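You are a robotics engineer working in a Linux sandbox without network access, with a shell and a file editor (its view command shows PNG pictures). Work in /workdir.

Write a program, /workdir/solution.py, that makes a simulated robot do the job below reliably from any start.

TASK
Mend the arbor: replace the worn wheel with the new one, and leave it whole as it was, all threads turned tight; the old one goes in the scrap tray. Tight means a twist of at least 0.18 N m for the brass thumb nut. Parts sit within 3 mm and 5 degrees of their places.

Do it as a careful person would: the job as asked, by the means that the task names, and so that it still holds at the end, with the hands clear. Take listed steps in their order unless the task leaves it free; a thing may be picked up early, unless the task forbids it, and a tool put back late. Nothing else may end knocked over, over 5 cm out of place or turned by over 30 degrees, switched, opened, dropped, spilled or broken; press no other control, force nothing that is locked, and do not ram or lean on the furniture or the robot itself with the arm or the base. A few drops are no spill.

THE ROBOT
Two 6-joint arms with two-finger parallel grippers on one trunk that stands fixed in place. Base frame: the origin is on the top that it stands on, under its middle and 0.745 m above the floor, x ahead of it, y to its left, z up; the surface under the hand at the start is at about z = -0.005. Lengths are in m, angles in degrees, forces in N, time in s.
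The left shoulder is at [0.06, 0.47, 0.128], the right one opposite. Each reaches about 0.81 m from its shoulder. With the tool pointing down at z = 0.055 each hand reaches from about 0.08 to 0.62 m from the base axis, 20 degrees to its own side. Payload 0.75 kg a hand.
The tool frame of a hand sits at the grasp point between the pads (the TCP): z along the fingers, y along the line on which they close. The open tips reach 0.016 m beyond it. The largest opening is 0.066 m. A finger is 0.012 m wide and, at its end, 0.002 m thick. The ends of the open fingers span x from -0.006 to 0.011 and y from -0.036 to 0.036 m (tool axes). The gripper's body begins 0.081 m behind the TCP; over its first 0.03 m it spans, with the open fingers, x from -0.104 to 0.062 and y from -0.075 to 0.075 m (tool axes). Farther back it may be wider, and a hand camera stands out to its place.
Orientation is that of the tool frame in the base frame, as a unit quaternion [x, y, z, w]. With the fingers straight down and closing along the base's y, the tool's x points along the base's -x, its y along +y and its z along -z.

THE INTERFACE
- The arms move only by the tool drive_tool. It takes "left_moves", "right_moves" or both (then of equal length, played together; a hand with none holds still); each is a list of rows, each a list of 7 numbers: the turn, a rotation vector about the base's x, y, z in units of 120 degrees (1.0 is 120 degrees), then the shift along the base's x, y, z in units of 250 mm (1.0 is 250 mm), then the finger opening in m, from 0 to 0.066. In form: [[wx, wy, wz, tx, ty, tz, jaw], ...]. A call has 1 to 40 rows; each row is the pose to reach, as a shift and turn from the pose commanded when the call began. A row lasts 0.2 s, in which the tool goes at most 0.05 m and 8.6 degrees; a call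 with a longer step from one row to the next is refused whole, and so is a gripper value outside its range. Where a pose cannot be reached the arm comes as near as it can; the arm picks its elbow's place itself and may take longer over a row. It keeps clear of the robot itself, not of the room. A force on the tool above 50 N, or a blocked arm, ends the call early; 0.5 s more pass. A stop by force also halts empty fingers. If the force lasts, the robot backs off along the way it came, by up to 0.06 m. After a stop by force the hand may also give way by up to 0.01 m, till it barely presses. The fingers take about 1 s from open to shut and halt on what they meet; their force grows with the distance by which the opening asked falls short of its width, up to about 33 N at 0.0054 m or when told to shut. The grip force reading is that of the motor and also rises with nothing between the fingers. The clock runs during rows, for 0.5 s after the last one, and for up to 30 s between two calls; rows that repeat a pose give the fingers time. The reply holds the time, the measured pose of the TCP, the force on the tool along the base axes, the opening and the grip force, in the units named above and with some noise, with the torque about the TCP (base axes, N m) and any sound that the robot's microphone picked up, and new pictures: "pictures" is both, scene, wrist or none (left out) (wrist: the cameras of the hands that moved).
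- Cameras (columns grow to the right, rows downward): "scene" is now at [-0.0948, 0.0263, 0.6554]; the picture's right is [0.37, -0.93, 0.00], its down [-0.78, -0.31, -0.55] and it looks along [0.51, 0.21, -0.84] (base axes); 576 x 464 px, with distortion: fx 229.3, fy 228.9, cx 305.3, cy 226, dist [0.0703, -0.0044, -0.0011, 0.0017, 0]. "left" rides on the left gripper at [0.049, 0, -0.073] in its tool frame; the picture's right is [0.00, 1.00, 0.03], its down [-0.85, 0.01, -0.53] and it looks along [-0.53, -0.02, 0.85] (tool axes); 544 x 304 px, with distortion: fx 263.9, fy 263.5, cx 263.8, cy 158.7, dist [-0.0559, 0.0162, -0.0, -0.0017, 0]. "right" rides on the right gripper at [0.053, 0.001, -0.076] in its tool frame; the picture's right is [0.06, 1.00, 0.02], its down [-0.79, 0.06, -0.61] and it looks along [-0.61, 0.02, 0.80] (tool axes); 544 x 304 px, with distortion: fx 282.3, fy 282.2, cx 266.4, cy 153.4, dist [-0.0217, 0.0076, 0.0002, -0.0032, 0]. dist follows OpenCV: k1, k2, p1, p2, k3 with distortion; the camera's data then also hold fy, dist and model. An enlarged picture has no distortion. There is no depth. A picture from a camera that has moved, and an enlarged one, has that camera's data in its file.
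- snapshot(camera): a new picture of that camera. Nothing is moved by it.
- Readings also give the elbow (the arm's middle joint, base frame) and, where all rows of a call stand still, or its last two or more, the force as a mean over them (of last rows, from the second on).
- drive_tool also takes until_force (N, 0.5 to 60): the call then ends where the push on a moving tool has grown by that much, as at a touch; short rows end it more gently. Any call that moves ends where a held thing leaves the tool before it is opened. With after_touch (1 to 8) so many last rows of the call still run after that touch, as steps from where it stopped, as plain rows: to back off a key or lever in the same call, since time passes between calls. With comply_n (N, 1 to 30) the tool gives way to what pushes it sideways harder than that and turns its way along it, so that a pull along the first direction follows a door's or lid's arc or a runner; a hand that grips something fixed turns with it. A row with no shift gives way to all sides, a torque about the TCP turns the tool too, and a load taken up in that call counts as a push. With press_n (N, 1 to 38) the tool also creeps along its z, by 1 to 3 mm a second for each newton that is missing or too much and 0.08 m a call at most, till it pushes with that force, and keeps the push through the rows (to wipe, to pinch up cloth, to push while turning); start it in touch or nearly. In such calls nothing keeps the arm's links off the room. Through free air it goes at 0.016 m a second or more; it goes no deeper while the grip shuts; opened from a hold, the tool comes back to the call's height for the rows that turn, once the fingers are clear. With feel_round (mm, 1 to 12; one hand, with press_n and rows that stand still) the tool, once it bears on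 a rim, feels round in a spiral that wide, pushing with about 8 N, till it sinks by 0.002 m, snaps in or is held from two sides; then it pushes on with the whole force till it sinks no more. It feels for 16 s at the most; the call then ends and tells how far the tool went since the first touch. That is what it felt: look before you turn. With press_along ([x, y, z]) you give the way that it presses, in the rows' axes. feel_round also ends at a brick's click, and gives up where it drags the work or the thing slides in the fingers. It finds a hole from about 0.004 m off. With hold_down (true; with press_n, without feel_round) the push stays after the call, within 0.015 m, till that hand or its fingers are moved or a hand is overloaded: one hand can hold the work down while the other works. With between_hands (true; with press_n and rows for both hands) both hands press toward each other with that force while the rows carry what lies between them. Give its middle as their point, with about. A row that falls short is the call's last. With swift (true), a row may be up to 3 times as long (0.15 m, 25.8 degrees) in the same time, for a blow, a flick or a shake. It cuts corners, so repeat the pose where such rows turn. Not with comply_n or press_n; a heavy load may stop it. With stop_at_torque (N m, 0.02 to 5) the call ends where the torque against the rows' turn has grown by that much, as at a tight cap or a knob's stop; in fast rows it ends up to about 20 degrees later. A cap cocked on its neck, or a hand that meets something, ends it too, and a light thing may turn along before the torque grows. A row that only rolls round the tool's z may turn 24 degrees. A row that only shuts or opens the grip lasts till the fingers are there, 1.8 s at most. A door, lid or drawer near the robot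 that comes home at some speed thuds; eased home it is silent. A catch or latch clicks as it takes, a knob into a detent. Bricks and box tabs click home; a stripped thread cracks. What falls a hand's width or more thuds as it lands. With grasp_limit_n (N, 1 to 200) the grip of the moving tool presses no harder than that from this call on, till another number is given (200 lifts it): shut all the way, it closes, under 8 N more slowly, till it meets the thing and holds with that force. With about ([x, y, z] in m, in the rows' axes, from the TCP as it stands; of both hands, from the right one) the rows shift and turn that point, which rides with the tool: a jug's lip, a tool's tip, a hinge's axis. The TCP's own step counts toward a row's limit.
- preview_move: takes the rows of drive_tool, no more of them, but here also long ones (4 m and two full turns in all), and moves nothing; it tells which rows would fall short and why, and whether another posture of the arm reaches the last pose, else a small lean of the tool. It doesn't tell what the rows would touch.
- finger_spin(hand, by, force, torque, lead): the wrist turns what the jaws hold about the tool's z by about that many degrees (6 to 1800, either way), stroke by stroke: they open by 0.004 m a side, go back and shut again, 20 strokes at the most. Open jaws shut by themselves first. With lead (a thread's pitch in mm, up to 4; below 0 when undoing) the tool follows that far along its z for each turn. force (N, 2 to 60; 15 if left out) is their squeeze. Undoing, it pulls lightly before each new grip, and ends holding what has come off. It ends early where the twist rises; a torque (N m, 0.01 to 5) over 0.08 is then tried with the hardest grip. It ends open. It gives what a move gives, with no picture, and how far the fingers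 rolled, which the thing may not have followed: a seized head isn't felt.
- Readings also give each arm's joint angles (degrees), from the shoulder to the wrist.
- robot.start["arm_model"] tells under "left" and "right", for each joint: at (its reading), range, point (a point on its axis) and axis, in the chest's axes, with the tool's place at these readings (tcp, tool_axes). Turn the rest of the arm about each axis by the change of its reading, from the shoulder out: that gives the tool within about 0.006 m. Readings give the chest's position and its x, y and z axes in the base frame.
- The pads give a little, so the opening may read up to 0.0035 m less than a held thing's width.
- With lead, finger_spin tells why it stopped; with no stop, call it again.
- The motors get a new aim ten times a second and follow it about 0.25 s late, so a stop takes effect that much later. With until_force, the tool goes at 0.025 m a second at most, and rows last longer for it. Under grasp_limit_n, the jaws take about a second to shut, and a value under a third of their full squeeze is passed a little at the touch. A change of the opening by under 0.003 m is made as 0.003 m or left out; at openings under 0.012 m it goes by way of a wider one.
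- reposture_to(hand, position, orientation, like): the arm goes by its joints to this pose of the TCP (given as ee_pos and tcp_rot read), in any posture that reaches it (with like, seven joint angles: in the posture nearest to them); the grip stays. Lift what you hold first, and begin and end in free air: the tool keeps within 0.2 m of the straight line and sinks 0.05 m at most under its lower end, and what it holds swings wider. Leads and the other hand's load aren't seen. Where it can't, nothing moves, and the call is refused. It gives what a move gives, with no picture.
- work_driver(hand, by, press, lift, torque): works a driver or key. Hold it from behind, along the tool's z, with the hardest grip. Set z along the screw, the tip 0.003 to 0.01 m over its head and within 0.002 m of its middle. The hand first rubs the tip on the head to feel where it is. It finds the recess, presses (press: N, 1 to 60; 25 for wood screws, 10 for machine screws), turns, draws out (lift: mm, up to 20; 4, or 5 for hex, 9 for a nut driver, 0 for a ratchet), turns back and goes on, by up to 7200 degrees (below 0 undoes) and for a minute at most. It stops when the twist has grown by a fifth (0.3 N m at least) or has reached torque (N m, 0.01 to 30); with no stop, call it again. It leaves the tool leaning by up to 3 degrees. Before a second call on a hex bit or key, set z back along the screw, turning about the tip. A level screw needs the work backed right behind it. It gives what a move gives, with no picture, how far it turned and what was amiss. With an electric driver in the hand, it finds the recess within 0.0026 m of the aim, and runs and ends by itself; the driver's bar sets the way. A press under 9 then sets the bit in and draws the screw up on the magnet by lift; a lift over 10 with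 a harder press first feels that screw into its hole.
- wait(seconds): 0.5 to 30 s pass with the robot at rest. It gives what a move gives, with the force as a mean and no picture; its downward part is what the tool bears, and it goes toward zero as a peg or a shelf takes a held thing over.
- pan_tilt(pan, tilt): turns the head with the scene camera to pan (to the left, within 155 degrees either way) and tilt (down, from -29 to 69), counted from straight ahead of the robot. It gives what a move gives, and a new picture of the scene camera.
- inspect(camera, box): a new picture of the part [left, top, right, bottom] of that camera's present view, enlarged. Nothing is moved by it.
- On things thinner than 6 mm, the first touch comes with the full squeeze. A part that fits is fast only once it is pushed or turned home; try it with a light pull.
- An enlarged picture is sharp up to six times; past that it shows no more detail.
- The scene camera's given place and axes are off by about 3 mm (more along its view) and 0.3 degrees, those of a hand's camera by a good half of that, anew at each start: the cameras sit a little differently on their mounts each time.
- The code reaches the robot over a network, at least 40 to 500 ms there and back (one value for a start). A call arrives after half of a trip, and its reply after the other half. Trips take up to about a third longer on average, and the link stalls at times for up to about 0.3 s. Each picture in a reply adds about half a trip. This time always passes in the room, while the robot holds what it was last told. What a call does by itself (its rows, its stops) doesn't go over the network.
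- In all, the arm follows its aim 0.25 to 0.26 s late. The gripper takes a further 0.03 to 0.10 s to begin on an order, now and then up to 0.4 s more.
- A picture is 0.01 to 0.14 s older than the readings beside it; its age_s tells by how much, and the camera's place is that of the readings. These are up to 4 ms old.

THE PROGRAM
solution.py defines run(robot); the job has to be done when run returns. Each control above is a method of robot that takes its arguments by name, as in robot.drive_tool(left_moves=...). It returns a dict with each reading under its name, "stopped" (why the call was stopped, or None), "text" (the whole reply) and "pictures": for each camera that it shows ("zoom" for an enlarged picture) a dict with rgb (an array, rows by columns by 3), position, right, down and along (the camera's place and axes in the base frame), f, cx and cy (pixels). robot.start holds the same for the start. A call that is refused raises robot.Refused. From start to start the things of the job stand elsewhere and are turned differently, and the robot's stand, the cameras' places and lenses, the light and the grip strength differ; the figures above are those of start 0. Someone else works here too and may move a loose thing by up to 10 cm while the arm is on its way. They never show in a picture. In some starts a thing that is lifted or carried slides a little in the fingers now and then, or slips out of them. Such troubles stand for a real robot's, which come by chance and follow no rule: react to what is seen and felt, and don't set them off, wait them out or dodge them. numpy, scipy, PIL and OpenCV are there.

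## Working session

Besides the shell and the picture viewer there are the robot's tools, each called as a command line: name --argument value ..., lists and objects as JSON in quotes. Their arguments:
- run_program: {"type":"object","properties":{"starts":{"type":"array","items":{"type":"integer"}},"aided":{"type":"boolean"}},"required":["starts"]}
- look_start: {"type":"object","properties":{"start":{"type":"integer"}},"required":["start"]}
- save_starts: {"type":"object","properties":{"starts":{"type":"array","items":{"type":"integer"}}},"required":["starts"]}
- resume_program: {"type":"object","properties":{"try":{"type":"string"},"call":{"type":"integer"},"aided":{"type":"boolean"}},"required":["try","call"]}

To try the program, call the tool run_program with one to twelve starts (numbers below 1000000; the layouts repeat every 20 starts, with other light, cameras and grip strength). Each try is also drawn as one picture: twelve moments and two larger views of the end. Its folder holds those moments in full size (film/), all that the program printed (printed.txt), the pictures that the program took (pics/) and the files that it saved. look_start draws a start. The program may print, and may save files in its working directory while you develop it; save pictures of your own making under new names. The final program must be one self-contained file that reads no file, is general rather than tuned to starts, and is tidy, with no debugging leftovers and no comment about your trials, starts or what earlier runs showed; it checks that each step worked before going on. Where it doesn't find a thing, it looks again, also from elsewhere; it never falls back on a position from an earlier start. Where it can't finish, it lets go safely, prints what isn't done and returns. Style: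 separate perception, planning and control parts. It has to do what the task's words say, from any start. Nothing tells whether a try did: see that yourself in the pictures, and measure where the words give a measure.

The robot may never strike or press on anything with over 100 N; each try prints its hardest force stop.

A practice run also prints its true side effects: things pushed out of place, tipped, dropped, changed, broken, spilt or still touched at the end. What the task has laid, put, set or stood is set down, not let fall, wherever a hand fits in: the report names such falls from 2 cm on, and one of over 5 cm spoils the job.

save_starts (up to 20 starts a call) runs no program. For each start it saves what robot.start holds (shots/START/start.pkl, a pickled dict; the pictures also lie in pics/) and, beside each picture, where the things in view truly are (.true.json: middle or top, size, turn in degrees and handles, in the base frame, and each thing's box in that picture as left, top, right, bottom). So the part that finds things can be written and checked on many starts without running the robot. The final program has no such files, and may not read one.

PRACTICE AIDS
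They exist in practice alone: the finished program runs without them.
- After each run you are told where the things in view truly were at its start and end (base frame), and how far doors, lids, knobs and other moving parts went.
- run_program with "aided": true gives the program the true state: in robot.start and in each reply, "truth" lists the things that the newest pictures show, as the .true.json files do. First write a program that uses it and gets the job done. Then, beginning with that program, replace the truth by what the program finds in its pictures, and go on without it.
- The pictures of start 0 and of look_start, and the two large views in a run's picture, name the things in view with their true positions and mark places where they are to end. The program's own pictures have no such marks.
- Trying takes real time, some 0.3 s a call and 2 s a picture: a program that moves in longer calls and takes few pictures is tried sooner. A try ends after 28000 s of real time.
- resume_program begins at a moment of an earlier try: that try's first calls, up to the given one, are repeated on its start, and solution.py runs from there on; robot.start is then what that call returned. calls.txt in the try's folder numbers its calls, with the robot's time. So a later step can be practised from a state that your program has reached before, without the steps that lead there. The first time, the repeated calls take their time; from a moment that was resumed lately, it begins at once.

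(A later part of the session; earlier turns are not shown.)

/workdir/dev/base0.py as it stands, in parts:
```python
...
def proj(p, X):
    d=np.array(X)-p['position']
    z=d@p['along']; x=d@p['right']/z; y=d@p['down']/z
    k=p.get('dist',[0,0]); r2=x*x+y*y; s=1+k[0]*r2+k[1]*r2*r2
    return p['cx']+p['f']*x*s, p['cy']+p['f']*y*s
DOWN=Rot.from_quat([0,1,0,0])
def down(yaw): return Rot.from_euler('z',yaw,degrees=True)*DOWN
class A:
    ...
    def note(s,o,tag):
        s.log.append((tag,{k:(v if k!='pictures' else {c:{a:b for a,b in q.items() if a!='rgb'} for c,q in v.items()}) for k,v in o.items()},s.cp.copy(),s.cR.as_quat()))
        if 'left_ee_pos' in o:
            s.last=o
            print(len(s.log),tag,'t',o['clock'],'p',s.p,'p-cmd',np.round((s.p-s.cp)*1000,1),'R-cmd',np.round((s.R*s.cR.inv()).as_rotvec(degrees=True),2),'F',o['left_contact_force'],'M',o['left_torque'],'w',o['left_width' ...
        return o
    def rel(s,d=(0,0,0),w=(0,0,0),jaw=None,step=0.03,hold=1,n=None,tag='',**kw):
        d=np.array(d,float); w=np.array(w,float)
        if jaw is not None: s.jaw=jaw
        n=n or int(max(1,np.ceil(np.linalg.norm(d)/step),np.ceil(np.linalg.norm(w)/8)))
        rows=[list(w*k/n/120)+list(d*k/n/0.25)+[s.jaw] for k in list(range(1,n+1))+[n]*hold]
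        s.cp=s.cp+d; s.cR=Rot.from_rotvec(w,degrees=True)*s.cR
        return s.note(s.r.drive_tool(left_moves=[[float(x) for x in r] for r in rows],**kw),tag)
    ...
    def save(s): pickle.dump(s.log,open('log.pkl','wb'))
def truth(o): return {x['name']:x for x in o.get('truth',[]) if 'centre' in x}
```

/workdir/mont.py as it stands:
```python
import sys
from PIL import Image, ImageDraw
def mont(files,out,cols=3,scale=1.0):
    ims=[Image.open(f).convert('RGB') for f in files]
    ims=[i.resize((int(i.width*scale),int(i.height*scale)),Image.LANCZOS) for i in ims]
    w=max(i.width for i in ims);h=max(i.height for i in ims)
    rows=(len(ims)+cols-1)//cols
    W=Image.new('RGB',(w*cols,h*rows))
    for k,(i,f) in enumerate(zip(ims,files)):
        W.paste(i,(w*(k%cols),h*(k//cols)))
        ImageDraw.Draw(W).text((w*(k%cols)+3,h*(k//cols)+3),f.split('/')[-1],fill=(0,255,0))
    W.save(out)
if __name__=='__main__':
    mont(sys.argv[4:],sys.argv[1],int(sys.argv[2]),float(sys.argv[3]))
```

View /workdir/pics/a.png

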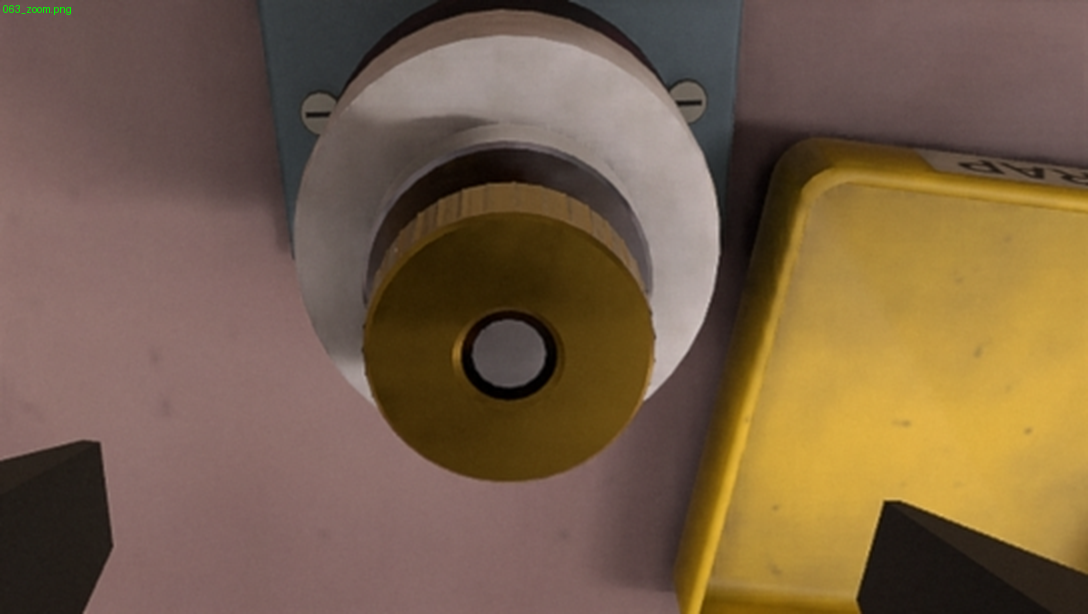

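```bash
cd /workdir && cat > dev/vis0.py <<'EOF'
import numpy as np, cv2
from scipy.optimize import least_squares
from scipy.spatial.transform import Rotation as Rot
UP=np.array([0,0,1.0])
def unit(v): return v/np.linalg.norm(v,axis=-1,keepdims=True)
class View:
    def __init__(s,pic):
        s.rgb=np.asarray(pic['rgb'])
        s.origin=np.array(pic['position'],float)
        s.axes=Rot.from_matrix(np.array([pic['right'],pic['down'],pic['along']],float)).as_matrix()
        s.K=np.array([[pic['f'],0,pic['cx']-0.5],[0,pic.get('fy',pic['f']),pic['cy']-0.5],[0,0,1.0]])
        s.dist=np.array(pic.get('dist',np.zeros(5)),float)
        s.tone=cv2.GaussianBlur(np.sqrt(s.rgb.astype(np.float32)+8)*16,(0,0),0.9)
    def project(s,X):
        c=(np.asarray(X)-s.origin)@s.axes.T
        z=np.maximum(c[...,2],1e-4)
        x,y=c[...,0]/z,c[...,1]/z
        k1,k2,p1,p2,k3=s.dist; r2=np.minimum(x*x+y*y,4); g=1+r2*(k1+r2*(k2+r2*k3))
        u=x*g+2*p1*x*y+p2*(r2+2*x*x); v=y*g+p1*(r2+2*y*y)+2*p2*x*y
        return np.stack([s.K[0,0]*u+s.K[0,2],s.K[1,1]*v+s.K[1,2]],-1)
    def rays(s,uv):
        uv=np.asarray(uv,float)
        n=cv2.undistortPoints(uv.reshape(-1,1,2),s.K,s.dist).reshape(-1,2)
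        return unit(np.c_[n,np.ones(len(n))]@s.axes).reshape(uv.shape[:-1]+(3,))
    def inside(s,uv,m=2):
        h,w=s.rgb.shape[:2]
        return (uv[...,0]>=m)&(uv[...,0]<w-1-m)&(uv[...,1]>=m)&(uv[...,1]<h-1-m)
    def sample(s,uv,img=None):
        uv=uv.astype(np.float32)
        return cv2.remap(s.tone if img is None else img,uv[...,0],uv[...,1],cv2.INTER_LINEAR,borderMode=cv2.BORDER_REPLICATE)
def frame_of(axis):
    e1=unit(np.cross([0,1.0,0],axis)); return np.array([e1,np.cross(axis,e1),axis])
def outline(view,rings,solids,centre,axis,step=0.0012):
    """rings: (r,z); solids: (r,z0,z1). returns local pts, ring index, uv, normals"""
    F=frame_of(axis); eye=F@(view.origin-centre)
    P=[];I=[];N=[]
    for i,(r,z) in enumerate(rings):
        a=np.linspace(0,2*np.pi,int(max(40,2*np.pi*r/step)),endpoint=False)
        P.append(np.c_[r*np.cos(a),r*np.sin(a),np.full(len(a),z)]); I.append(np.full(len(a),i)); N.append(np.c_[-np.sin(a),np.cos(a),0*a])
    P=np.vstack(P);I=np.concatenate(I);N=np.vstack(N)
    ok=np.ones(len(P),bool); d=eye-P
    for r,z0,z1 in solids:
        t0=np.maximum((z0-P[:,2])/d[:,2],0.001/d[:,2]); t1=(z1-P[:,2])/d[:,2]
        t=np.clip(-(P[:,:2]*d[:,:2]).sum(1)/(d[:,:2]**2).sum(1),t0,t1)
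        ok&=~((t1>t0)&(np.linalg.norm(P[:,:2]+t[:,None]*d[:,:2],axis=1)<r))
    uv=view.project(centre+P@F); tang=unit(view.project(centre+(P+1e-4*N)@F)-uv)
    ok&=view.inside(uv,3)
    return P[ok],I[ok],uv[ok],np.c_[-tang[:,1],tang[:,0]][ok]
def edges_near(view,uv,nrm,reach):
    t=np.arange(-reach-1,reach+1.01,0.5)
    prof=view.sample(uv[:,None,:]+t[None,:,None]*nrm[:,None,:])
    g=np.linalg.norm(prof[:,2:]-prof[:,:-2],axis=2); t=t[1:-1]
    peak=(g[:,1:-1]>=g[:,2:])&(g[:,1:-1]>g[:,:-2])
    sc=np.where(peak,g[:,1:-1]/(g[:,1:-1]+8)*np.exp(-0.5*(t[1:-1]/(0.8*reach))**2),0)
    k=sc.argmax(1)+1; i=np.arange(len(k))
    a,b,c=g[i,k-1],g[i,k],g[i,k+1]
    off=t[k]+0.25*(a-c)/np.minimum(a-2*b+c,-1e-6)
    good=(sc.max(1)>0)&(b>2.0)
    return np.where(good,off,0),np.where(good,b/(b+6),0)
def search(view,rings,solids,centre,axis,reach,depths=(1.0,)):
    gx=cv2.Sobel(view.tone,cv2.CV_32F,1,0)/8; gy=cv2.Sobel(view.tone,cv2.CV_32F,0,1)/8
    xx,xy,yy=(gx*gx).sum(2),(gx*gy).sum(2),(gy*gy).sum(2)
    m=xx+yy+16
    c2=cv2.GaussianBlur((xx-yy)/m,(0,0),1.2); s2=cv2.GaussianBlur(2*xy/m,(0,0),1.2)
    w=int(reach*view.K[0,0]/np.linalg.norm(centre-view.origin))
    c2=np.pad(c2,w); s2=np.pad(s2,w); best=(-1,None)
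    for k in depths:
        c=view.origin+(centre-view.origin)*k
        _,_,uv,n=outline(view,rings,solids,c,axis)
        acc=np.zeros((2*w+1,2*w+1),np.float32)
        for (u,v),(a,b) in zip(np.round(uv).astype(int),n):
            acc+=np.float32(a*a-b*b)*c2[v:v+2*w+1,u:u+2*w+1]+np.float32(2*a*b)*s2[v:v+2*w+1,u:u+2*w+1]
        j,i=np.unravel_index(acc.argmax(),acc.shape); sc=acc[j,i]/max(len(uv),1)
        if sc>best[0]:
            ray=view.rays(view.project(c)+[i-w,j-w])
            best=(sc,view.origin+ray*((c-view.origin)@view.axes[2])/(ray@view.axes[2]))
    return best
def refine(view,rings,solids,centre,axis,tilt_sd=0.1,reaches=(6,4,3,2,2)):
    axis0=axis
    for reach in reaches:
        P,I,uv,n=outline(view,rings,solids,centre,axis)
        off,wt=edges_near(view,uv,n,reach); tgt=uv+off[:,None]*n; F=frame_of(axis); Q=P@F
        def pose(x): return centre+x[:3]*1e-3,Rot.from_rotvec(x[3:]@F[:2]*0.02)
        def res(x):
            c,R=pose(x); return ((view.project(c+R.apply(Q))-tgt)*n).sum(1)
        x=np.zeros(5)
        J=np.array([(res(e*0.01)-res(x))/0.01 for e in np.eye(5)]).T
        prior=F[:2]@np.cross(axis0,axis)/tilt_sd
        Jp=np.c_[np.zeros((2,3)),np.eye(2)*0.02/tilt_sd]
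        for it in range(8):
            r=J@x-off; w=wt/(1+(r/(0.2*reach))**2)**(1 if it<3 else 2) if it else wt
            H=J.T@(J*w[:,None])+Jp.T@Jp+1e-6*np.eye(5)
            x=np.linalg.solve(H,J.T@(w*off)-Jp.T@prior)
        centre,R=pose(x); axis=R.apply(axis); r=J@x-off
    return dict(centre=centre,axis=axis,support=float(np.mean((abs(r)<0.8)&(wt>0))),r=r,wt=wt,I=I,P=P,tgt=tgt,H=H)
def draw(view,fit,scale=2):
    im=cv2.resize(view.rgb,None,fx=scale,fy=scale,interpolation=cv2.INTER_CUBIC)
    uv=view.project(fit['centre']+fit['P']@frame_of(fit['axis']))
    for p,r,w in zip(uv,fit['r'],fit['wt']):
        cv2.circle(im,tuple(np.round(((p+0.5)*scale-0.5)).astype(int)),1,(0,255,0) if abs(r)<0.8 and w>0 else (255,0,255),-1)
    return im
EOF
cat > dev/off.py <<'EOF'
import json,pickle,glob,numpy as np
from PIL import Image
np.set_printoptions(precision=4,suppress=True,linewidth=200)
def load(f):
    d=json.load(open(f[:-4]+'.json')); d['rgb']=np.array(Image.open(f).convert('RGB')); return d
def tile(ims,out,cols=3):
    w=max(i.shape[1] for i in ims);h=max(i.shape[0] for i in ims); rows=(len(ims)+cols-1)//cols
    W=np.zeros((h*rows,w*cols,3),np.uint8)
    for k,i in enumerate(ims): W[h*(k//cols):h*(k//cols)+i.shape[0],w*(k%cols):w*(k%cols)+i.shape[1]]=i
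    Image.fromarray(W).save(out)
EOF
cat > dev/t1.py <<'EOF'
from vis0 import *; from off import *
s=0.054/0.056
nut=[(0.016*s,0),(0.0053*s,-0.0005)]; nsol=[(0.016*s,-0.016*s,0)]
ims=[]
for f in ['../runs/003_start1/pics/001_zoom.png','../runs/004_start1/pics/063_zoom.png']+sorted(glob.glob('../runs/004_start1/pics/0*_left.png'))[2:]:
    v=View(load(f)); c0=np.array([0.244,0.149,0.1165])
    sc,c=search(v,nut,nsol,c0,UP,0.025,np.arange(0.9,1.11,0.025) if '003' not in f else (1,))
    fit=refine(v,nut,nsol,c,UP,0.1)
    print(f[-13:],round(sc,2),(fit['centre']-c0)*1000,np.degrees(fit['axis'][:2]),fit['support'])
    rings=[(0.028*s,0),(0.028*s,-0.018*s),(0.028*s,-0.036*s)]; sol=[(0.028*s,-0.036*s,0),(0.018*s,0,0.009*s),(0.0165*s,0,0.028)]
    c=fit['centre']-0.028*fit['axis']
    sc,c=search(v,rings,sol,c,fit['axis'],0.006,(0.97,0.985,1,1.015,1.03))
    f2=refine(v,rings,sol,c,fit['axis'],0.1)
    print('      felt',round(sc,2),(f2['centre']-[0.244,0.149,0.0887])*1000,np.degrees(f2['axis'][:2]),f2['support'])
    im=draw(v,fit,1); v.rgb=im; ims.append(draw(v,f2,1))
tile(ims[:6],'../pics/a.png')
EOF
cd dev && time python3 t1.py
```

```text
/001_zoom.png 0.77 [1.7534 0.8411 0.5536] [3.4881 0.9389] 0.775
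      felt 0.67 [  8.9627   3.4314 -11.5852] [-1.0203  0.0017] 0.8669354838709677
/063_zoom.png 0.81 [-9.2643  4.7163  4.628 ] [4.706  1.7677] 0.9
      felt 0.76 [-11.0598   4.028    3.3366] [4.9419 1.5574] 0.776536312849162
/002_left.png 0.84 [-18.5073   3.5003   7.4555] [ 0.0713 -0.1437] 0.6422018348623854
      felt 0.81 [-20.1448   3.2016   3.4912] [ 0.808  -0.3206] 1.0
/004_left.png 0.82 [-10.5059   4.9701   3.5954] [3.3309 2.149 ] 0.825
      felt 0.73 [-13.8003   4.145    4.0944] [0.1916 0.7295] 0.7967479674796748
/008_left.png 0.85 [-7.7269  3.7037  2.3787] [ 4.8582 -0.8696] 0.675
      felt 0.78 [-10.6499   3.825    3.3943] [4.8382 1.5877] 0.7910447761194029
/011_left.png 0.84 [-8.4297  2.9913  4.9215] [ 1.2667 -1.0105] 0.75
      felt 0.75 [-9.2933  3.3341  4.3119] [7.8455 5.0869] 0.768361581920904
/015_left.png 0.86 [-10.9704   3.6407   2.8601] [6.8471 0.2627] 0.7083333333333334
      felt 0.81 [-13.7048   2.8499   3.238 ] [4.2824 1.21  ] 0.8985507246376812
/018_left.png 0.82 [-8.4884  4.7648  3.6053] [4.2352 3.0589] 0.925
      felt 0.72 [-11.8846   3.8761   4.1017] [0.401  0.8847] 0.7863247863247863
real	0m2.027s
user	0m1.865s
sys	0m0.185s
```

View /workdir/pics/a.png

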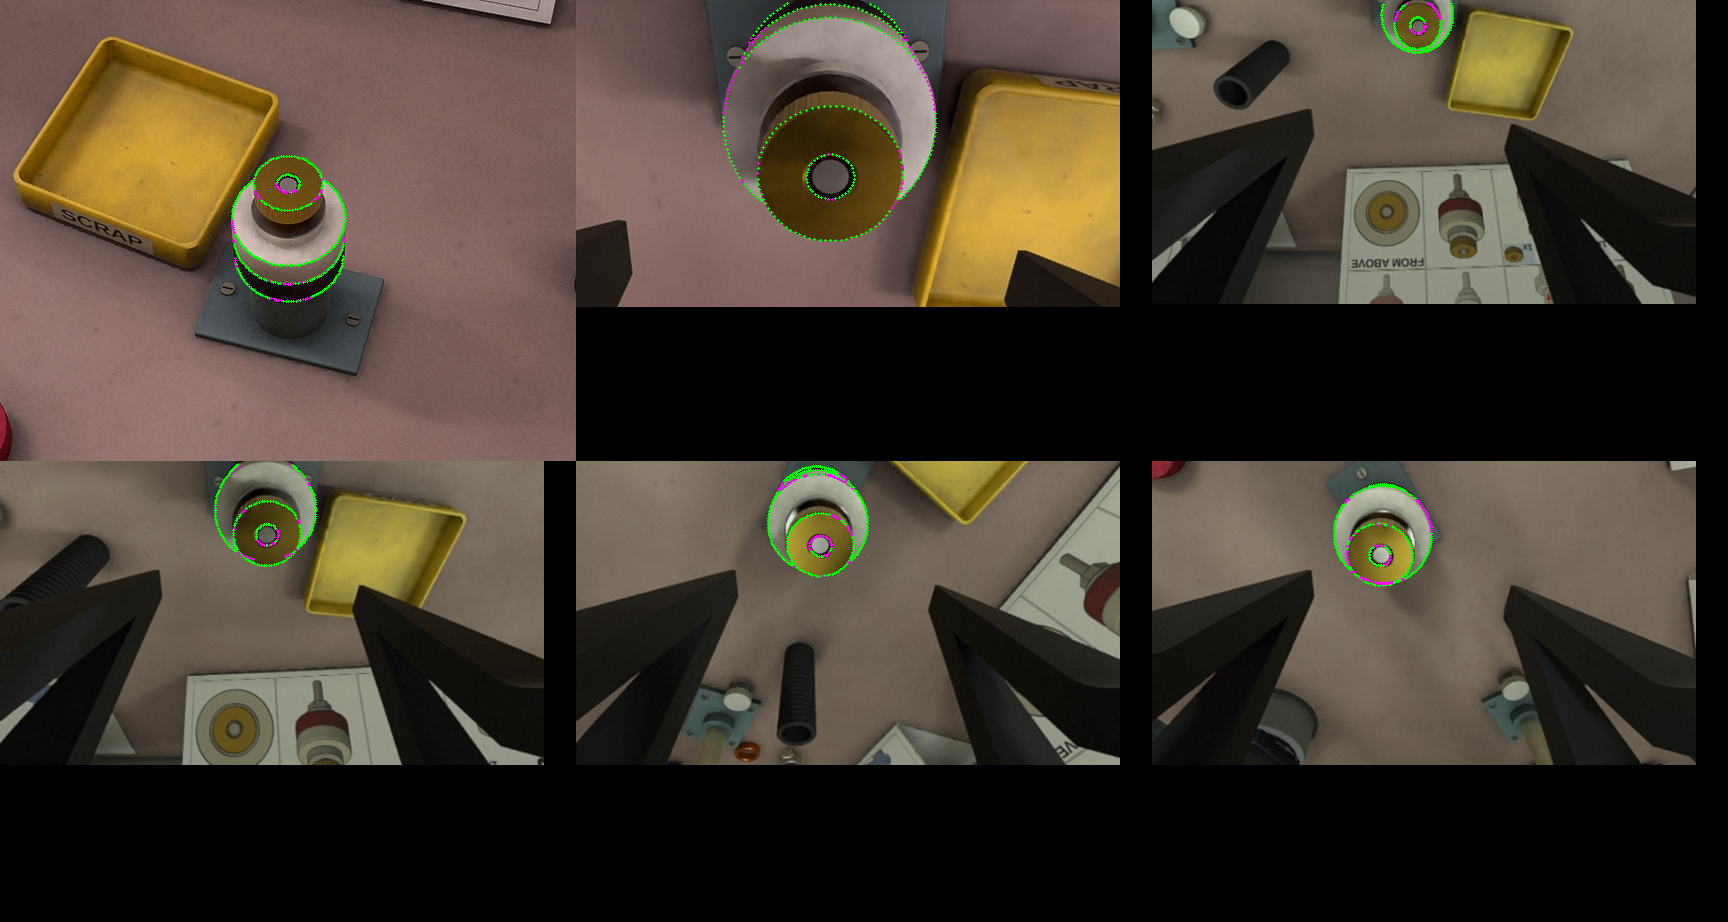

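```bash
cd /workdir && cat > dev/kin0.py <<'EOF'
import numpy as np
from scipy.spatial.transform import Rotation as Rot
class Kin:
    USED=[0,1,3,4,5,6]
    def __init__(s,start,hand='left'):
        m=start['arm_model'][hand]; o=np.array(start['chest position'])
        s.q0=np.array(m['at'])[s.USED]; s.pt=np.array(m['point'])[s.USED]+o; s.ax=np.array(m['axis'])[s.USED]
        s.ax/=np.linalg.norm(s.ax,axis=1)[:,None]
        s.tcp=np.array(m['tcp'])+o; s.R0=Rot.from_matrix(np.array(m['tool_axes']).T); s.range=np.array(m['range'])[s.USED]
    def fk(s,q,jac=False):
        R=np.eye(3); t=np.zeros(3); A=[];P=[]
        for Ri,a,p in zip(Rot.from_rotvec(s.ax*np.radians(q-s.q0)[:,None]).as_matrix(),s.ax,s.pt):
            A.append(R@a);P.append(R@p+t); t=t+R@(p-Ri@p); R=R@Ri
        p=R@s.tcp+t; Rr=Rot.from_matrix(R)*s.R0
        if jac: return p,Rr,np.radians(np.c_[np.cross(A,p-np.array(P)),A].T)
        return p,Rr
    def ik(s,p,R,q):
        q=np.array(q,float)
        for _ in range(30):
            pp,RR,J=s.fk(q,True); e=np.r_[p-pp,(R*RR.inv()).as_rotvec()]
            d=np.linalg.solve(J.T@J+1e-10*np.eye(6),J.T@e); q+=d*min(1,20/max(abs(d).max(),1e-9))
            if abs(d).max()<1e-4: break
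        return q
EOF
cd dev && python3 - <<'EOF'
from kin0 import *; from off import *
np.set_printoptions(precision=2)
st=pickle.load(open('../shots/1/start.pkl','rb')); K=Kin(st)
for tag,o,cp,cq in pickle.load(open('../runs/004_start1/log.pkl','rb')):
    if 'left_ee_pos' not in o: continue
    q=np.array(o['left_joint angles'])[K.USED]; p,R,J=K.fk(q,True)
    qc=K.ik(cp,Rot.from_quat(cq),q)
    print(tag[-1:],(p-o['left_ee_pos'])*1000,q-qc,np.degrees(J).T@np.r_[o['left_contact_force'],o['left_torque']])
EOF
```

```text
 [-0.39 -0.11  0.2 ] [ 0.04 -0.2   0.71 -0.44  0.36 -0.22] [-0.22  0.98  2.23 -0.12  1.11 -0.04]
 [-0.19 -0.06  0.01] [ 0.06 -0.26  1.01 -0.65  0.02  0.02] [ 0.01  0.28  1.96 -0.08  1.3  -0.08]
 [ 0.3   0.08 -0.02] [ 0.06 -0.24 -0.2  -0.56  0.14  0.52] [-0.2  -0.42 -0.75 -0.13 -0.25  0.05]
 [-0.48 -0.1  -0.12] [ 0.22 -0.38  0.11 -0.45  0.05  0.69] [ 0.14 -0.69 -0.73  0.07 -0.17  0.02]
 [-0.52 -0.06 -0.23] [ 0.04 -0.51  0.84  0.5  -0.36  0.04] [ 0.34 -0.14  0.17  0.23  0.21  0.05]
 [-0.42 -0.13 -0.11] [ 0.07 -0.45  1.2   0.35 -0.11 -0.27] [ 0.09  0.54  2.11  0.06  1.11 -0.01]
 [-0.02 -0.01  0.09] [-0.06  0.04  0.66  0.81  0.61 -0.19] [0.44 0.5  1.7  0.24 0.89 0.05]
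 [ 0.02  0.02 -0.06] [-0.56  0.54  0.11  1.1   0.33 -0.71] [ 0.07  0.03 -0.71  0.06 -0.47 -0.03]
 [-0.14 -0.02  0.14] [ 0.9   0.36  0.37 -1.02  0.7   0.25] [ 0.16  0.38  0.4  -0.01  0.09 -0.1 ]
 [-0.12  0.05  0.16] [ 0.85  1.16 -0.58 -0.73  1.16  0.48] [ 0.01 -0.18 -1.62 -0.11 -1.   -0.1 ]
 [-0.12 -0.    0.3 ] [ 0.63  0.58  0.34 -0.77 -0.24  0.93] [-0.14 -0.28 -1.78  0.05 -1.09  0.06]
 [0.34 0.03 0.09] [-0.23  0.3   0.42 -0.23  0.03  0.14] [-0.12  0.07 -1.76  0.03 -1.21  0.03]
0 [ 0.32 -0.17  0.19] [-0.1   0.21  0.54 -0.23 -0.1   0.27] [ 0.04 -0.19 -1.43  0.06 -0.79 -0.01]
0 [ 0.32 -0.07  0.19] [ 0.03  0.11  0.65 -0.23 -0.13  0.41] [-0.33 -0.19 -0.58 -0.08 -0.28  0.05]
0 [ 0.32 -0.07  0.19] [ 0.17  0.02  0.77 -0.23 -0.15  0.44] [-0.02  0.12 -0.12  0.03 -0.13  0.06]
0 [ 0.32 -0.07  0.19] [ 0.3  -0.08  0.89 -0.23 -0.18  0.47] [ 0.41  0.36 -0.14  0.27 -0.31  0.07]
0 [ 0.32 -0.07  0.19] [ 0.43 -0.17  1.01 -0.24 -0.2   0.51] [0.15 0.39 0.82 0.19 0.33 0.1 ]
0 [-0.23  0.06  0.09] [ 0.46 -0.27  1.13 -0.24 -0.23  0.44] [0.42 0.34 0.93 0.25 0.43 0.07]
0 [-0.23  0.06  0.09] [ 0.33 -0.17  1.01 -0.24 -0.2   0.31] [0.12 0.02 0.59 0.13 0.38 0.04]
0 [-0.23  0.06  0.09] [ 0.2  -0.08  0.89 -0.23 -0.18  0.17] [-0.26  0.43  0.58 -0.07  0.11 -0.01]
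0 [-0.23  0.06  0.09] [ 0.07  0.02  0.77 -0.23 -0.15  0.04] [-0.2  -0.02 -0.26 -0.08 -0.15 -0.04]
0 [-0.24 -0.3   0.19] [ 0.13  0.11  0.65 -0.23 -0.13  0.11] [ 0.29  0.03 -0.56  0.12 -0.37 -0.06]
0 [-0.25 -0.24 -0.01] [ 0.2   0.21  0.54 -0.23 -0.1   0.07] [-0.31  0.06 -0.45 -0.11 -0.31  0.  ]
0 [ 0.09  0.14 -0.01] [ 0.17  0.3   0.42 -0.23 -0.07  0.14] [-0.57 -0.33 -1.51 -0.29 -0.82 -0.05]
1 [0.09 0.04 0.19] [ 0.24  0.46  0.22 -0.23 -0.04  0.22] [-0.02 -0.39 -1.72  0.03 -0.93  0.  ]
1 [-0.13  0.23 -0.34] [ 0.32  0.62  0.33 -0.23 -0.1   0.3 ] [-0.13 -0.06 -1.65 -0.01 -1.02  0.04]
1 [ 0.18 -0.17 -0.27] [ 0.4   0.57  0.23 -0.23 -0.06  0.38] [-0.09  0.05 -1.47  0.02 -1.11  0.04]
1 [ 0.26 -0.33 -0.05] [ 0.48  0.63  0.23 -0.23 -0.12  0.46] [ 0.04 -0.53 -2.07  0.09 -1.08  0.07]
1 [ 0.11  0.12 -0.15] [ 0.57  0.69  0.34 -0.23 -0.19  0.54] [-0.12 -0.25 -1.77 -0.01 -1.03  0.04]
1 [-0.42  0.18 -0.27] [ 0.55  0.55  0.44 -0.23 -0.15  0.52] [ 0.46  0.1  -1.45  0.3  -1.04  0.02]
1 [-0.42  0.18 -0.27] [ 0.47  0.39  0.64 -0.23 -0.19  0.44] [ 0.2  -0.05 -0.5   0.18 -0.34  0.05]
1 [-0.42  0.18 -0.27] [ 0.38  0.23  0.83 -0.23 -0.22  0.36] [ 0.2   0.09 -0.83  0.22 -0.65  0.06]
1 [-0.42  0.08 -0.27] [ 0.3   0.07  1.03 -0.23 -0.26  0.28] [-0.15  0.44  0.72 -0.01  0.16  0.04]
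1 [-0.37  0.18 -0.26] [ 0.22 -0.08  1.13 -0.23 -0.2   0.2 ] [-0.03  0.76  2.19 -0.02  1.04 -0.03]
1 [-0.37  0.18 -0.26] [ 0.14 -0.24  1.32 -0.23 -0.24  0.12] [ 0.05  0.7   1.84  0.02  0.88 -0.05]
1 [-0.   -0.26  0.15] [ 0.07 -0.3   1.12 -0.23 -0.27  0.04] [-0.43  0.51  1.65 -0.24  0.82 -0.06]
2 [-0.32  0.14 -0.04] [ 0.07 -0.26  1.17 -0.23 -0.26  0.04] [-0.38  0.37  1.73 -0.21  0.91 -0.04]
2 [-0.09  0.05  0.09] [ 0.07 -0.23  1.12 -0.23 -0.15  0.03] [-0.17  0.45  1.66 -0.1   0.82 -0.03]
2 [-0.19  0.05  0.09] [ 0.07 -0.19  1.27 -0.22 -0.33  0.03] [-0.24  0.24  1.04 -0.1   0.54 -0.01]
2 [-0.31  0.05 -0.2 ] [ 0.07 -0.15  1.32 -0.22 -0.32  0.03] [ 0.06  0.2   1.51  0.09  0.87 -0.  ]
2 [-0.35  0.17  0.04] [ 0.07 -0.12  1.17 -0.22 -0.2   0.02] [-0.25  0.37  1.43 -0.17  0.72 -0.04]
2 [-0.36  0.16 -0.16] [ 0.17 -0.09  1.32 -0.22 -0.19  0.12] [-0.05  0.81  1.68 -0.03  0.67 -0.03]
2 [-0.36  0.16 -0.16] [ 0.17 -0.12  1.17 -0.22 -0.    0.12] [-0.05  0.62  1.6  -0.09  0.81 -0.06]
2 [-0.2  -0.04 -0.16] [ 0.17 -0.15  1.02 -0.22 -0.02  0.13] [ 0.05  0.34  0.91 -0.    0.49 -0.08]
2 [-0.15  0.05 -0.06] [ 0.17 -0.19  0.87 -0.22 -0.03  0.13] [ 0.28  0.26  0.63  0.15  0.34 -0.03]
2 [-0.07  0.25 -0.06] [ 0.17 -0.23  0.72 -0.23  0.05  0.13] [-0.18 -0.14  0.04 -0.1   0.16 -0.04]
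2 [-0.12  0.35 -0.26] [ 0.17 -0.26  0.57 -0.23  0.04  0.14] [-0.4  -0.41 -0.84 -0.19 -0.29 -0.02]
2 [-0.12  0.35 -0.26] [ 0.17 -0.3   0.42 -0.23  0.23  0.14] [ 0.14 -0.46 -0.85  0.07 -0.31 -0.04]
```

```bash
cd /workdir && cat > dev/e2.py <<'EOF'
def Q(a): return np.array(a.last['left_joint angles'])[Kin.USED]
def rows_to(a,poses,tag='',**kw):
    rows=[[float(x) for x in list((R*a.cR.inv()).as_rotvec(degrees=True)/120)+list((p-a.cp)/0.25)+[a.jaw]] for p,R in poses]
    a.cp,a.cR=poses[-1]
    return a.note(a.r.drive_tool(left_moves=rows,**kw),tag)
def ab(a,p,R,**kw): return a.rel(np.array(p)-a.cp,(R*a.cR.inv()).as_rotvec(degrees=True),**kw)
def rep(a,p,R):
    a.cp,a.cR=np.array(p),R
    return a.note(a.r.reposture_to(hand='left',position=[float(x) for x in p],orientation=[float(x) for x in R.as_quat()]),'rep')
def run(robot):
    a=A(robot); T=truth(robot.start); sc=robot.start['pictures']['scene']; K=Kin(robot.start)
    c=np.array(T['brass thumb nut']['centre'])
    o=rep(a,c+[0.02,0,0.15],down(0)); print(o['text'][:200])
    P=c+[0.03,0,0.05]
    ab(a,P,down(0))
    q0=K.ik(P,down(0),Q(a))
    def show(t): print('   Q',t,np.round(Q(a)-K.ik(a.cp,a.cR,q0),2))
    for sg in (1,-1,1,-1):
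        rows_to(a,[K.fk(q0+sg*k*np.array([1,1,-1,1,1,1.])) for k in (1,2,2,2,1.5,1,0.5,0,0)]); show('from %d'%sg)
        a.note(robot.inspect(camera='left',box=[112,20,432,199]),'z')
    rng=np.random.default_rng(0)
    D=np.array([0.2,0.5,-0.55,0.7,0.3,0.2])
    for name,amps in (('fast',[2,-2,1.6,-1.6,1.3,-1.3,1,-1,.7,-.7,0]),('slow',[1.5,1.5,-1.3,-1.3,1.1,1.1,-.9,-.9,.7,.7,0])):
        for i in range(5):
            ab(a,P+rng.uniform(-1,1,3)*[0.02,0.02,0.01]+[0,0,0.005],down(rng.uniform(-10,10)))
            rows_to(a,[(P,down(0)) if False else ((P+a.cp)/2,Rot.concatenate([a.cR,down(0)]).mean()),(P,down(0))]+[K.fk(q0+k*D) for k in amps]); show(name)
            a.note(robot.inspect(camera='left',box=[112,20,432,199]),'z')
    for yaw in (-60,-30,30,60,0):
        R=down(yaw)
        ab(a,c+R.apply([-0.03,0,-0.05]),R); show('yaw')
        a.note(robot.inspect(camera='left',box=[112,20,432,199]),'z')
    for h in (0.08,0.12,0.16):
        ab(a,c+[0.03+(h-0.05)*0.5,0,h],down(0)); show('h')
        a.note(robot.inspect(camera='left',box=[142,40,402,185]),'z')
    R=Rot.from_euler('z',-60,degrees=True)*Rot.from_euler('y',-50,degrees=True)*DOWN
    p=c+Rot.from_euler('z',-60,degrees=True).apply([-0.075,0,0.0])
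    ab(a,p+[0,0,0.1],R); ab(a,p,R,pictures='wrist')
    a.note(robot.inspect(camera='left',box=[112,0,432,179]),'z')
    a.note(robot.inspect(camera='left',box=[182,80,362,180]),'z')
    a.save()
EOF
cat dev/base0.py dev/kin0.py dev/e2.py > solution.py
```

```text
(no output)
```

run_program --starts '[1,5]' --aided true

```text
start 1: the program ran to its end; ended at 80 s after 60 calls; force stops 0; side effects: none; picture: runs/005_start1/film.png
truly, at the start (base frame, m): new wheel middle [0.115, 0.278, 0.007], turned 16.0 degrees; felt wheel middle [0.244, 0.149, 0.08], turned -86.0 degrees; clamping flange middle [0.244, 0.149, 0.093], turned -86.0 degrees; brass thumb nut middle [0.244, 0.149, 0.109], turned -90.0 degrees; worn wheel middle [0.244, 0.149, 0.063], turned -86.0 degrees; scrap tray top [0.305, 0.254, 0.002], turned 86.0 degrees; gear shifter middle [0.32, -0.414, 0.006], turned -89.0 degrees; brass bell middle [0.427, -0.399, 0.019], turned -143.0 degrees; blue bar end middle [0.235, -0.329, 0.011], turned -110.0 degrees; lock ring middle [0.328, -0.315, 0.004], turned -45.0 degrees; scrap tray middle [0.305, 0.254, 0.011], turned -94.0 degrees; arbor leaflet middle [0.545, 0.285, 0.128], turned -84.0 degrees; brake lever middle [0.409, -0.199, 0.053], turned -52.0 degrees; lock ring middle [0.333, -0.188, 0.004], turned -97.0 degrees; handlebar leaflet middle [0.594, -0.245, 0.128], turned -86.0 degrees
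truly, at the end (base frame, m): clamping flange middle [0.244, 0.149, 0.05], turned -86.0 degrees; new wheel middle [0.115, 0.278, 0.007], turned 16.0 degrees; felt wheel middle [0.244, 0.149, 0.08], turned -86.0 degrees; clamping flange middle [0.244, 0.149, 0.093], turned -86.0 degrees; brass thumb nut middle [0.244, 0.149, 0.109], turned -90.0 degrees; worn wheel middle [0.244, 0.149, 0.063], turned -86.0 degrees; scrap tray top [0.305, 0.254, 0.002], turned 86.0 degrees; arbor shaft middle [0.244, 0.149, 0.06], turned -86.0 degrees; scrap tray middle [0.305, 0.254, 0.011], turned -94.0 degrees; rubber grip middle [0.313, -0.002, 0.048], turned -74.0 degrees; end plug middle [0.278, -0.079, 0.011], turned 86.0 degrees; gear shifter middle [0.32, -0.414, 0.006], turned -89.0 degrees; brass bell middle [0.427, -0.399, 0.019], turned -143.0 degrees; arbor leaflet middle [0.545, 0.285, 0.128], turned -84.0 degrees; blue bar end middle [0.235, -0.329, 0.011], turned -110.0 degrees; lock ring middle [0.328, -0.315, 0.004], turned -45.0 degrees
.07, 0.06] w 0.0659 0.0 [55.5, 4.6, 0.0, 96.7, 0.2, 80.2, 52.6] None
39  t 58.9 p [0.2715 0.1513 0.1506] p-cmd [-2.5  2.3 -8.4] R-cmd [ 1.26  1.15 -0.  ] F [-2.2, 2.5, -1.4] M [-0.09, 0.01, 0.0] w 0.0659 0.0 [56.2, 7.1, 0.0, 96.0, 0.4, 78.6, 56.1] None
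   Q slow [-0.09  0.79  0.61  0.36  0.27 -0.14]
41  t 61.5 p [0.2574 0.1288 0.1515] p-cmd [-1.6  5.8 -7.5] R-cmd [1.23 0.75 0.77] F [-2.8, 4.0, -2.4] M [0.12, -0.01, 0.05] w 0.0659 0.0 [59.9, 9.2, 0.0, 93.1, 0.0, 79.3, 0.7] None
   Q yaw [-0.26  0.25  1.23  0.    0.07  0.59]
43  t 63.4 p [0.2683 0.1343 0.1497] p-cmd [-1.7  0.3 -9.3] R-cmd [ 1.01  0.68 -0.49] F [2.7, -4.8, 1.3] M [0.06, 0.08, -0.07] w 0.0659 0.0 [58.2, 9.2, 0.0, 93.4, 0.0, 78.7, 27.6] None
   Q yaw [ 0.22  0.95  0.58 -0.02 -0.28 -0.33]
45  t 66.0 p [0.2686 0.1633 0.1496] p-cmd [-1.4 -0.7 -9.4] R-cmd [ 1.35  0.72 -0.45] F [3.3, -4.6, 0.6] M [0.05, 0.06, -0.07] w 0.0659 0.1 [55.8, 5.0, 0.0, 99.0, 0.0, 77.6, 85.3] None
   Q yaw [ 0.28  1.39  0.13 -0.04  0.08 -0.16]
47  t 67.8 p [0.2599 0.1751 0.1502] p-cmd [ 0.9  0.1 -8.8] R-cmd [1.19 0.69 0.  ] F [4.1, -4.0, 0.4] M [-0.1, 0.02, -0.06] w 0.0659 0.1 [55.8, 2.1, 0.0, 102.5, -0.1, 76.7, 115.8] None
   Q yaw [-0.18  1.28  0.15 -0.14 -0.12 -0.12]
49  t 70.5 p [0.2714 0.1528 0.1518] p-cmd [-2.6  3.8 -7.2] R-cmd [1.03 0.92 0.46] F [-2.6, 5.6, -1.7] M [-0.05, -0.05, 0.04] w 0.0659 0.2 [56.2, 6.6, 0.0, 96.4, 0.2, 78.3, 56.6] None
   Q yaw [-0.09  0.29  1.01  0.16 -0.03  0.36]
51  t 71.9 p [0.2861 0.1528 0.1806] p-cmd [-2.9  3.8 -8.4] R-cmd [1.03 0.92 0.34] F [-3.6, 4.4, -3.0] M [-0.03, -0.07, 0.03] w 0.0659 0.1 [54.4, 7.2, 0.0, 90.1, 0.2, 84.1, 54.6] None
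   Q h [-0.08  0.15  1.48  0.16 -0.26  0.17]
53  t 73.3 p [0.3052 0.1506 0.2205] p-cmd [-3.8  1.6 -8.5] R-cmd [1.03 1.03 0.23] F [-3.6, 3.9, -3.1] M [-0.03, -0.03, 0.06] w 0.0659 0.0 [52.4, 9.4, 0.0, 79.6, 0.3, 92.5, 52.6] None
   Q h [ 0.22  0.2   1.5   0.27 -0.24  0.46]
55  t 74.8 p [0.3254 0.1479 0.2612] p-cmd [-3.6 -1.1 -7.8] R-cmd [0.92 1.15 0.23] F [-5.0, 5.0, -3.1] M [-0.02, -0.04, 0.08] w 0.0659 0.1 [50.4, 13.4, 0.0, 66.1, 0.3, 102.0, 50.6] None
   Q h [0.38 0.42 0.97 0.27 0.08 0.61]
57  t 77.8 p [0.2087 0.2157 0.2051] p-cmd [ 2.2  1.7 -3.9] R-cmd [0.89 0.54 0.72] F [1.5, -2.1, 1.5] M [0.1, 0.04, 0.03] w 0.0659 0.0 [60.0, -40.7, 0.0, 141.8, -1.1, 29.9, 1.4] None
58  t 79.4 p [0.2053 0.2155 0.1094] p-cmd [-1.2  1.5  0.4] R-cmd [ 0.36  0.28 -0.33] F [-0.4, 0.4, 3.3] M [0.09, 0.01, -0.01] w 0.0659 0.1 [60.2, -30.4, 0.0, 156.7, 2.8, 4.3, -3.0] None

start 5: the program ran to its end; ended at 76 s after 60 calls; force stops 0; side effects: none; picture: runs/005_start5/film.png
truly, at the start (base frame, m): new wheel middle [0.193, 0.278, 0.003], turned 90.0 degrees; felt wheel middle [0.274, 0.131, 0.084], turned -95.0 degrees; clamping flange middle [0.274, 0.131, 0.098], turned -95.0 degrees; brass thumb nut middle [0.274, 0.131, 0.115], turned -53.0 degrees; worn wheel middle [0.274, 0.131, 0.064], turned -95.0 degrees; scrap tray top [0.398, 0.282, -0.003], turned 76.0 degrees; brass bell middle [0.373, -0.407, 0.014], turned -130.0 degrees; gear shifter middle [0.253, -0.394, 0.0], turned -154.0 degrees; arbor shaft middle [0.274, 0.131, 0.061], turned -95.0 degrees; lock ring middle [0.319, -0.304, -0.001], turned -143.0 degrees; brake lever middle [0.419, -0.29, 0.047], turned -87.0 degrees; handlebar leaflet middle [0.556, -0.315, 0.127], turned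 -95.0 degrees; scrap tray middle [0.398, 0.282, 0.007], turned -104.0 degrees; blue bar end middle [0.165, -0.295, 0.005], turned -152.0 degrees; lock ring middle [0.305, -0.242, -0.001], turned -52.0 degrees; arbor leaflet middle [0.593, 0.256, 0.127], turned -91.0 degrees
truly, at the end (base frame, m): clamping flange middle [0.274, 0.131, 0.05], turned -95.0 degrees; new wheel middle [0.193, 0.278, 0.003], turned 90.0 degrees; felt wheel middle [0.274, 0.131, 0.084], turned -95.0 degrees; clamping flange middle [0.274, 0.131, 0.098], turned -95.0 degrees; brass thumb nut middle [0.274, 0.131, 0.115], turned -53.0 degrees; worn wheel middle [0.274, 0.131, 0.064], turned -95.0 degrees; scrap tray top [0.398, 0.282, -0.003], turned 76.0 degrees; arbor shaft middle [0.274, 0.131, 0.061], turned -95.0 degrees; scrap tray middle [0.398, 0.282, 0.007], turned -104.0 degrees; rubber grip middle [0.325, -0.002, 0.042], turned -68.0 degrees; end plug middle [0.279, -0.051, 0.005], turned 116.0 degrees; brass bell middle [0.373, -0.407, 0.014], turned -130.0 degrees; gear shifter middle [0.253, -0.394, 0.0], turned -154.0 degrees; arbor leaflet middle [0.593, 0.256, 0.127], turned -91.0 degrees; lock ring middle [0.319, -0.304, -0.001], turned -143.0 degrees; brake lever middle [0.419, -0.29, 0.047], turned -87.0 degrees
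066 0.0 [53.4, 10.7, 0.0, 87.7, 0.1, 83.2, 50.5] None
39  t 56.5 p [0.3019 0.1323 0.1554] p-cmd [-2.1  1.3 -9.6] R-cmd [ 1.26  1.15 -0.11] F [-0.6, -0.4, -0.3] M [0.0, 0.08, 0.03] w 0.066 0.1 [54.3, 13.1, 0.0, 86.8, 0.1, 81.8, 54.2] None
   Q slow [ 0.03  0.97  0.48  0.06  0.23 -0.02]
41  t 59.1 p [0.2885 0.109  0.1564] p-cmd [-0.5  4.  -8.6] R-cmd [1.23 0.75 0.67] F [-2.1, 4.1, -1.8] M [-0.08, -0.01, 0.04] w 0.066 0.1 [57.7, 15.3, 0.0, 83.5, 0.0, 82.8, -1.7] None
   Q yaw [-0.22  0.62  0.83  0.    0.11  0.43]
43  t 60.8 p [0.2979 0.1142 0.155 ] p-cmd [ -2.1  -1.8 -10. ] R-cmd [ 1.15  0.76 -0.85] F [2.0, -3.9, 0.7] M [0.07, 0.02, -0.05] w 0.066 0.1 [56.3, 15.3, 0.0, 83.7, 0.0, 82.4, 25.4] None
   Q yaw [ 0.41  1.24  0.13 -0.02 -0.01 -0.44]
45  t 63.3 p [0.2976 0.1449 0.1544] p-cmd [ -2.4  -1.1 -10.6] R-cmd [ 1.51  1.   -0.57] F [4.9, -5.2, 1.1] M [0.06, 0.08, -0.09] w 0.066 0.0 [53.9, 10.8, 0.0, 90.3, 0.0, 80.7, 83.2] None
   Q yaw [ 0.41  1.43  0.16 -0.05  0.21 -0.24]
47  t 65.0 p [0.289  0.1569 0.1551] p-cmd [-0.  -0.1 -9.9] R-cmd [ 1.33  0.9  -0.25] F [3.1, -4.2, 0.3] M [0.03, 0.04, -0.07] w 0.066 0.0 [53.9, 7.8, 0.0, 94.2, 0.0, 79.5, 113.5] None
   Q yaw [ 0.07  1.3   0.21 -0.05  0.01 -0.27]
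49  t 67.5 p [0.3033 0.135  0.1573] p-cmd [-0.7  4.  -7.7] R-cmd [1.15 0.92 0.57] F [-2.4, 2.8, -1.0] M [0.01, 0.05, 0.07] w 0.066 0.0 [54.0, 12.6, 0.0, 87.1, 0.0, 81.8, 54.6] None
   Q yaw [-0.27  0.47  0.78 -0.04  0.23  0.38]
51  t 68.8 p [0.3156 0.1319 0.1866] p-cmd [-3.4  0.9 -8.4] R-cmd [1.15 0.8  0.  ] F [-4.6, 4.9, -2.1] M [-0.08, 0.02, 0.01] w 0.066 0.2 [52.9, 13.8, 0.0, 79.9, 0.0, 87.8, 52.8] None
   Q h [ 0.26  0.46  1.04 -0.04 -0.03  0.21]
53  t 70.2 p [0.3365 0.1309 0.2257] p-cmd [-2.5 -0.1 -9.3] R-cmd [1.15 0.92 0.  ] F [-4.0, 5.0, -2.8] M [-0.03, 0.0, 0.06] w 0.066 0.0 [50.8, 16.8, 0.0, 67.9, 0.0, 96.6, 50.7] None
   Q h [ 0.23  0.48  1.02 -0.04 -0.23  0.18]
55  t 71.5 p [0.3561 0.1293 0.2662] p-cmd [-2.9 -1.7 -8.8] R-cmd [ 1.03  0.92 -0.11] F [-6.1, 4.2, -3.5] M [-0.13, -0.01, 0.06] w 0.066 0.0 [49.0, 22.1, 0.0, 52.0, 0.0, 107.3, 48.9] None
   Q h [ 0.39  0.43  1.09 -0.03 -0.16  0.33]
57  t 74.4 p [0.2337 0.1952 0.2089] p-cmd [-2.8 -0.8 -6.1] R-cmd [ 1.02  0.61 -0.41] F [0.7, -3.2, 2.4] M [0.08, 0.03, 0.0] w 0.066 0.1 [55.4, -33.6, 0.0, 137.1, 8.1, 28.1, -10.5] None
58  t 76.2 p [0.2338 0.1957 0.1139] p-cmd [-2.7 -0.3 -1.1] R-cmd [ 0.56  0.22 -0.2 ] F [0.7, -0.7, 1.3] M [0.03, 0.08, -0.06] w 0.066 0.1 [55.4, -23.4, 0.0, 151.0, 48.9, 4.8, -52.0] None
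```

```bash
cd /workdir && paste <(grep ' Q [fs]' runs/005_start1/printed.txt) <(grep ' Q [fs]' runs/005_start5/printed.txt); python3 mont.py pics/a.png 2 1.5 $(ls runs/005_start1/pics/*zoom.png | tail -2) $(ls runs/005_start5/pics/*zoom.png | tail -2) $(ls runs/005_start1/pics/*zoom.png | head -1) $(ls runs/005_start5/pics/*zoom.png | head -1)
```

```text
   Q from 1 [0.41 1.49 0.21 0.06 0.07 0.56]	   Q from 1 [ 0.13  1.47  0.38  0.36  0.13 -0.02]
   Q from -1 [-0.19  0.39  1.11  0.06 -0.03 -0.44]	   Q from -1 [-0.27  0.17  1.28 -0.24 -0.07 -0.32]
   Q from 1 [ 0.21  1.29  0.21  0.26 -0.13  0.26]	   Q from 1 [0.23 1.67 0.08 0.06 0.03 0.18]
   Q from -1 [-0.39  0.29  0.91  0.06  0.27 -0.44]	   Q from -1 [-0.27  0.07  1.18 -0.24  0.03 -0.32]
   Q fast [ 0.01  0.99  0.61 -0.04 -0.23  0.06]	   Q fast [-0.07  1.07  0.48 -0.04  0.13 -0.12]
   Q fast [ 0.11  0.79  0.81 -0.24  0.07  0.26]	   Q fast [ 0.13  0.77  0.58 -0.04  0.13  0.08]
   Q fast [ 0.01  0.49  1.01  0.06 -0.23 -0.14]	   Q fast [-0.17  0.87  0.58 -0.04  0.03 -0.02]
   Q fast [ 0.01  1.09  0.51 -0.04 -0.03 -0.04]	   Q fast [-0.17  1.17  0.48 -0.04 -0.17 -0.12]
   Q fast [-0.09  1.09  0.31 -0.04 -0.03 -0.14]	   Q fast [ 0.03  1.07  0.78 -0.04 -0.17  0.18]
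   Q slow [-0.09  0.79  0.91  0.36 -0.23  0.06]	   Q slow [0.23 1.07 0.48 0.16 0.13 0.08]
   Q slow [ 0.01  0.79  0.91  0.36 -0.13  0.06]	   Q slow [-0.07  0.87  0.68  0.26  0.23 -0.12]
   Q slow [-0.09  0.99  0.51  0.46 -0.13 -0.14]	   Q slow [-0.17  0.97  0.48  0.26 -0.07  0.08]
   Q slow [ 0.21  0.99  0.81  0.16 -0.13  0.06]	   Q slow [-0.07  0.97  0.48  0.06  0.13 -0.02]
   Q slow [-0.09  0.79  0.61  0.36  0.27 -0.14]	   Q slow [ 0.03  0.97  0.48  0.06  0.23 -0.02]
```

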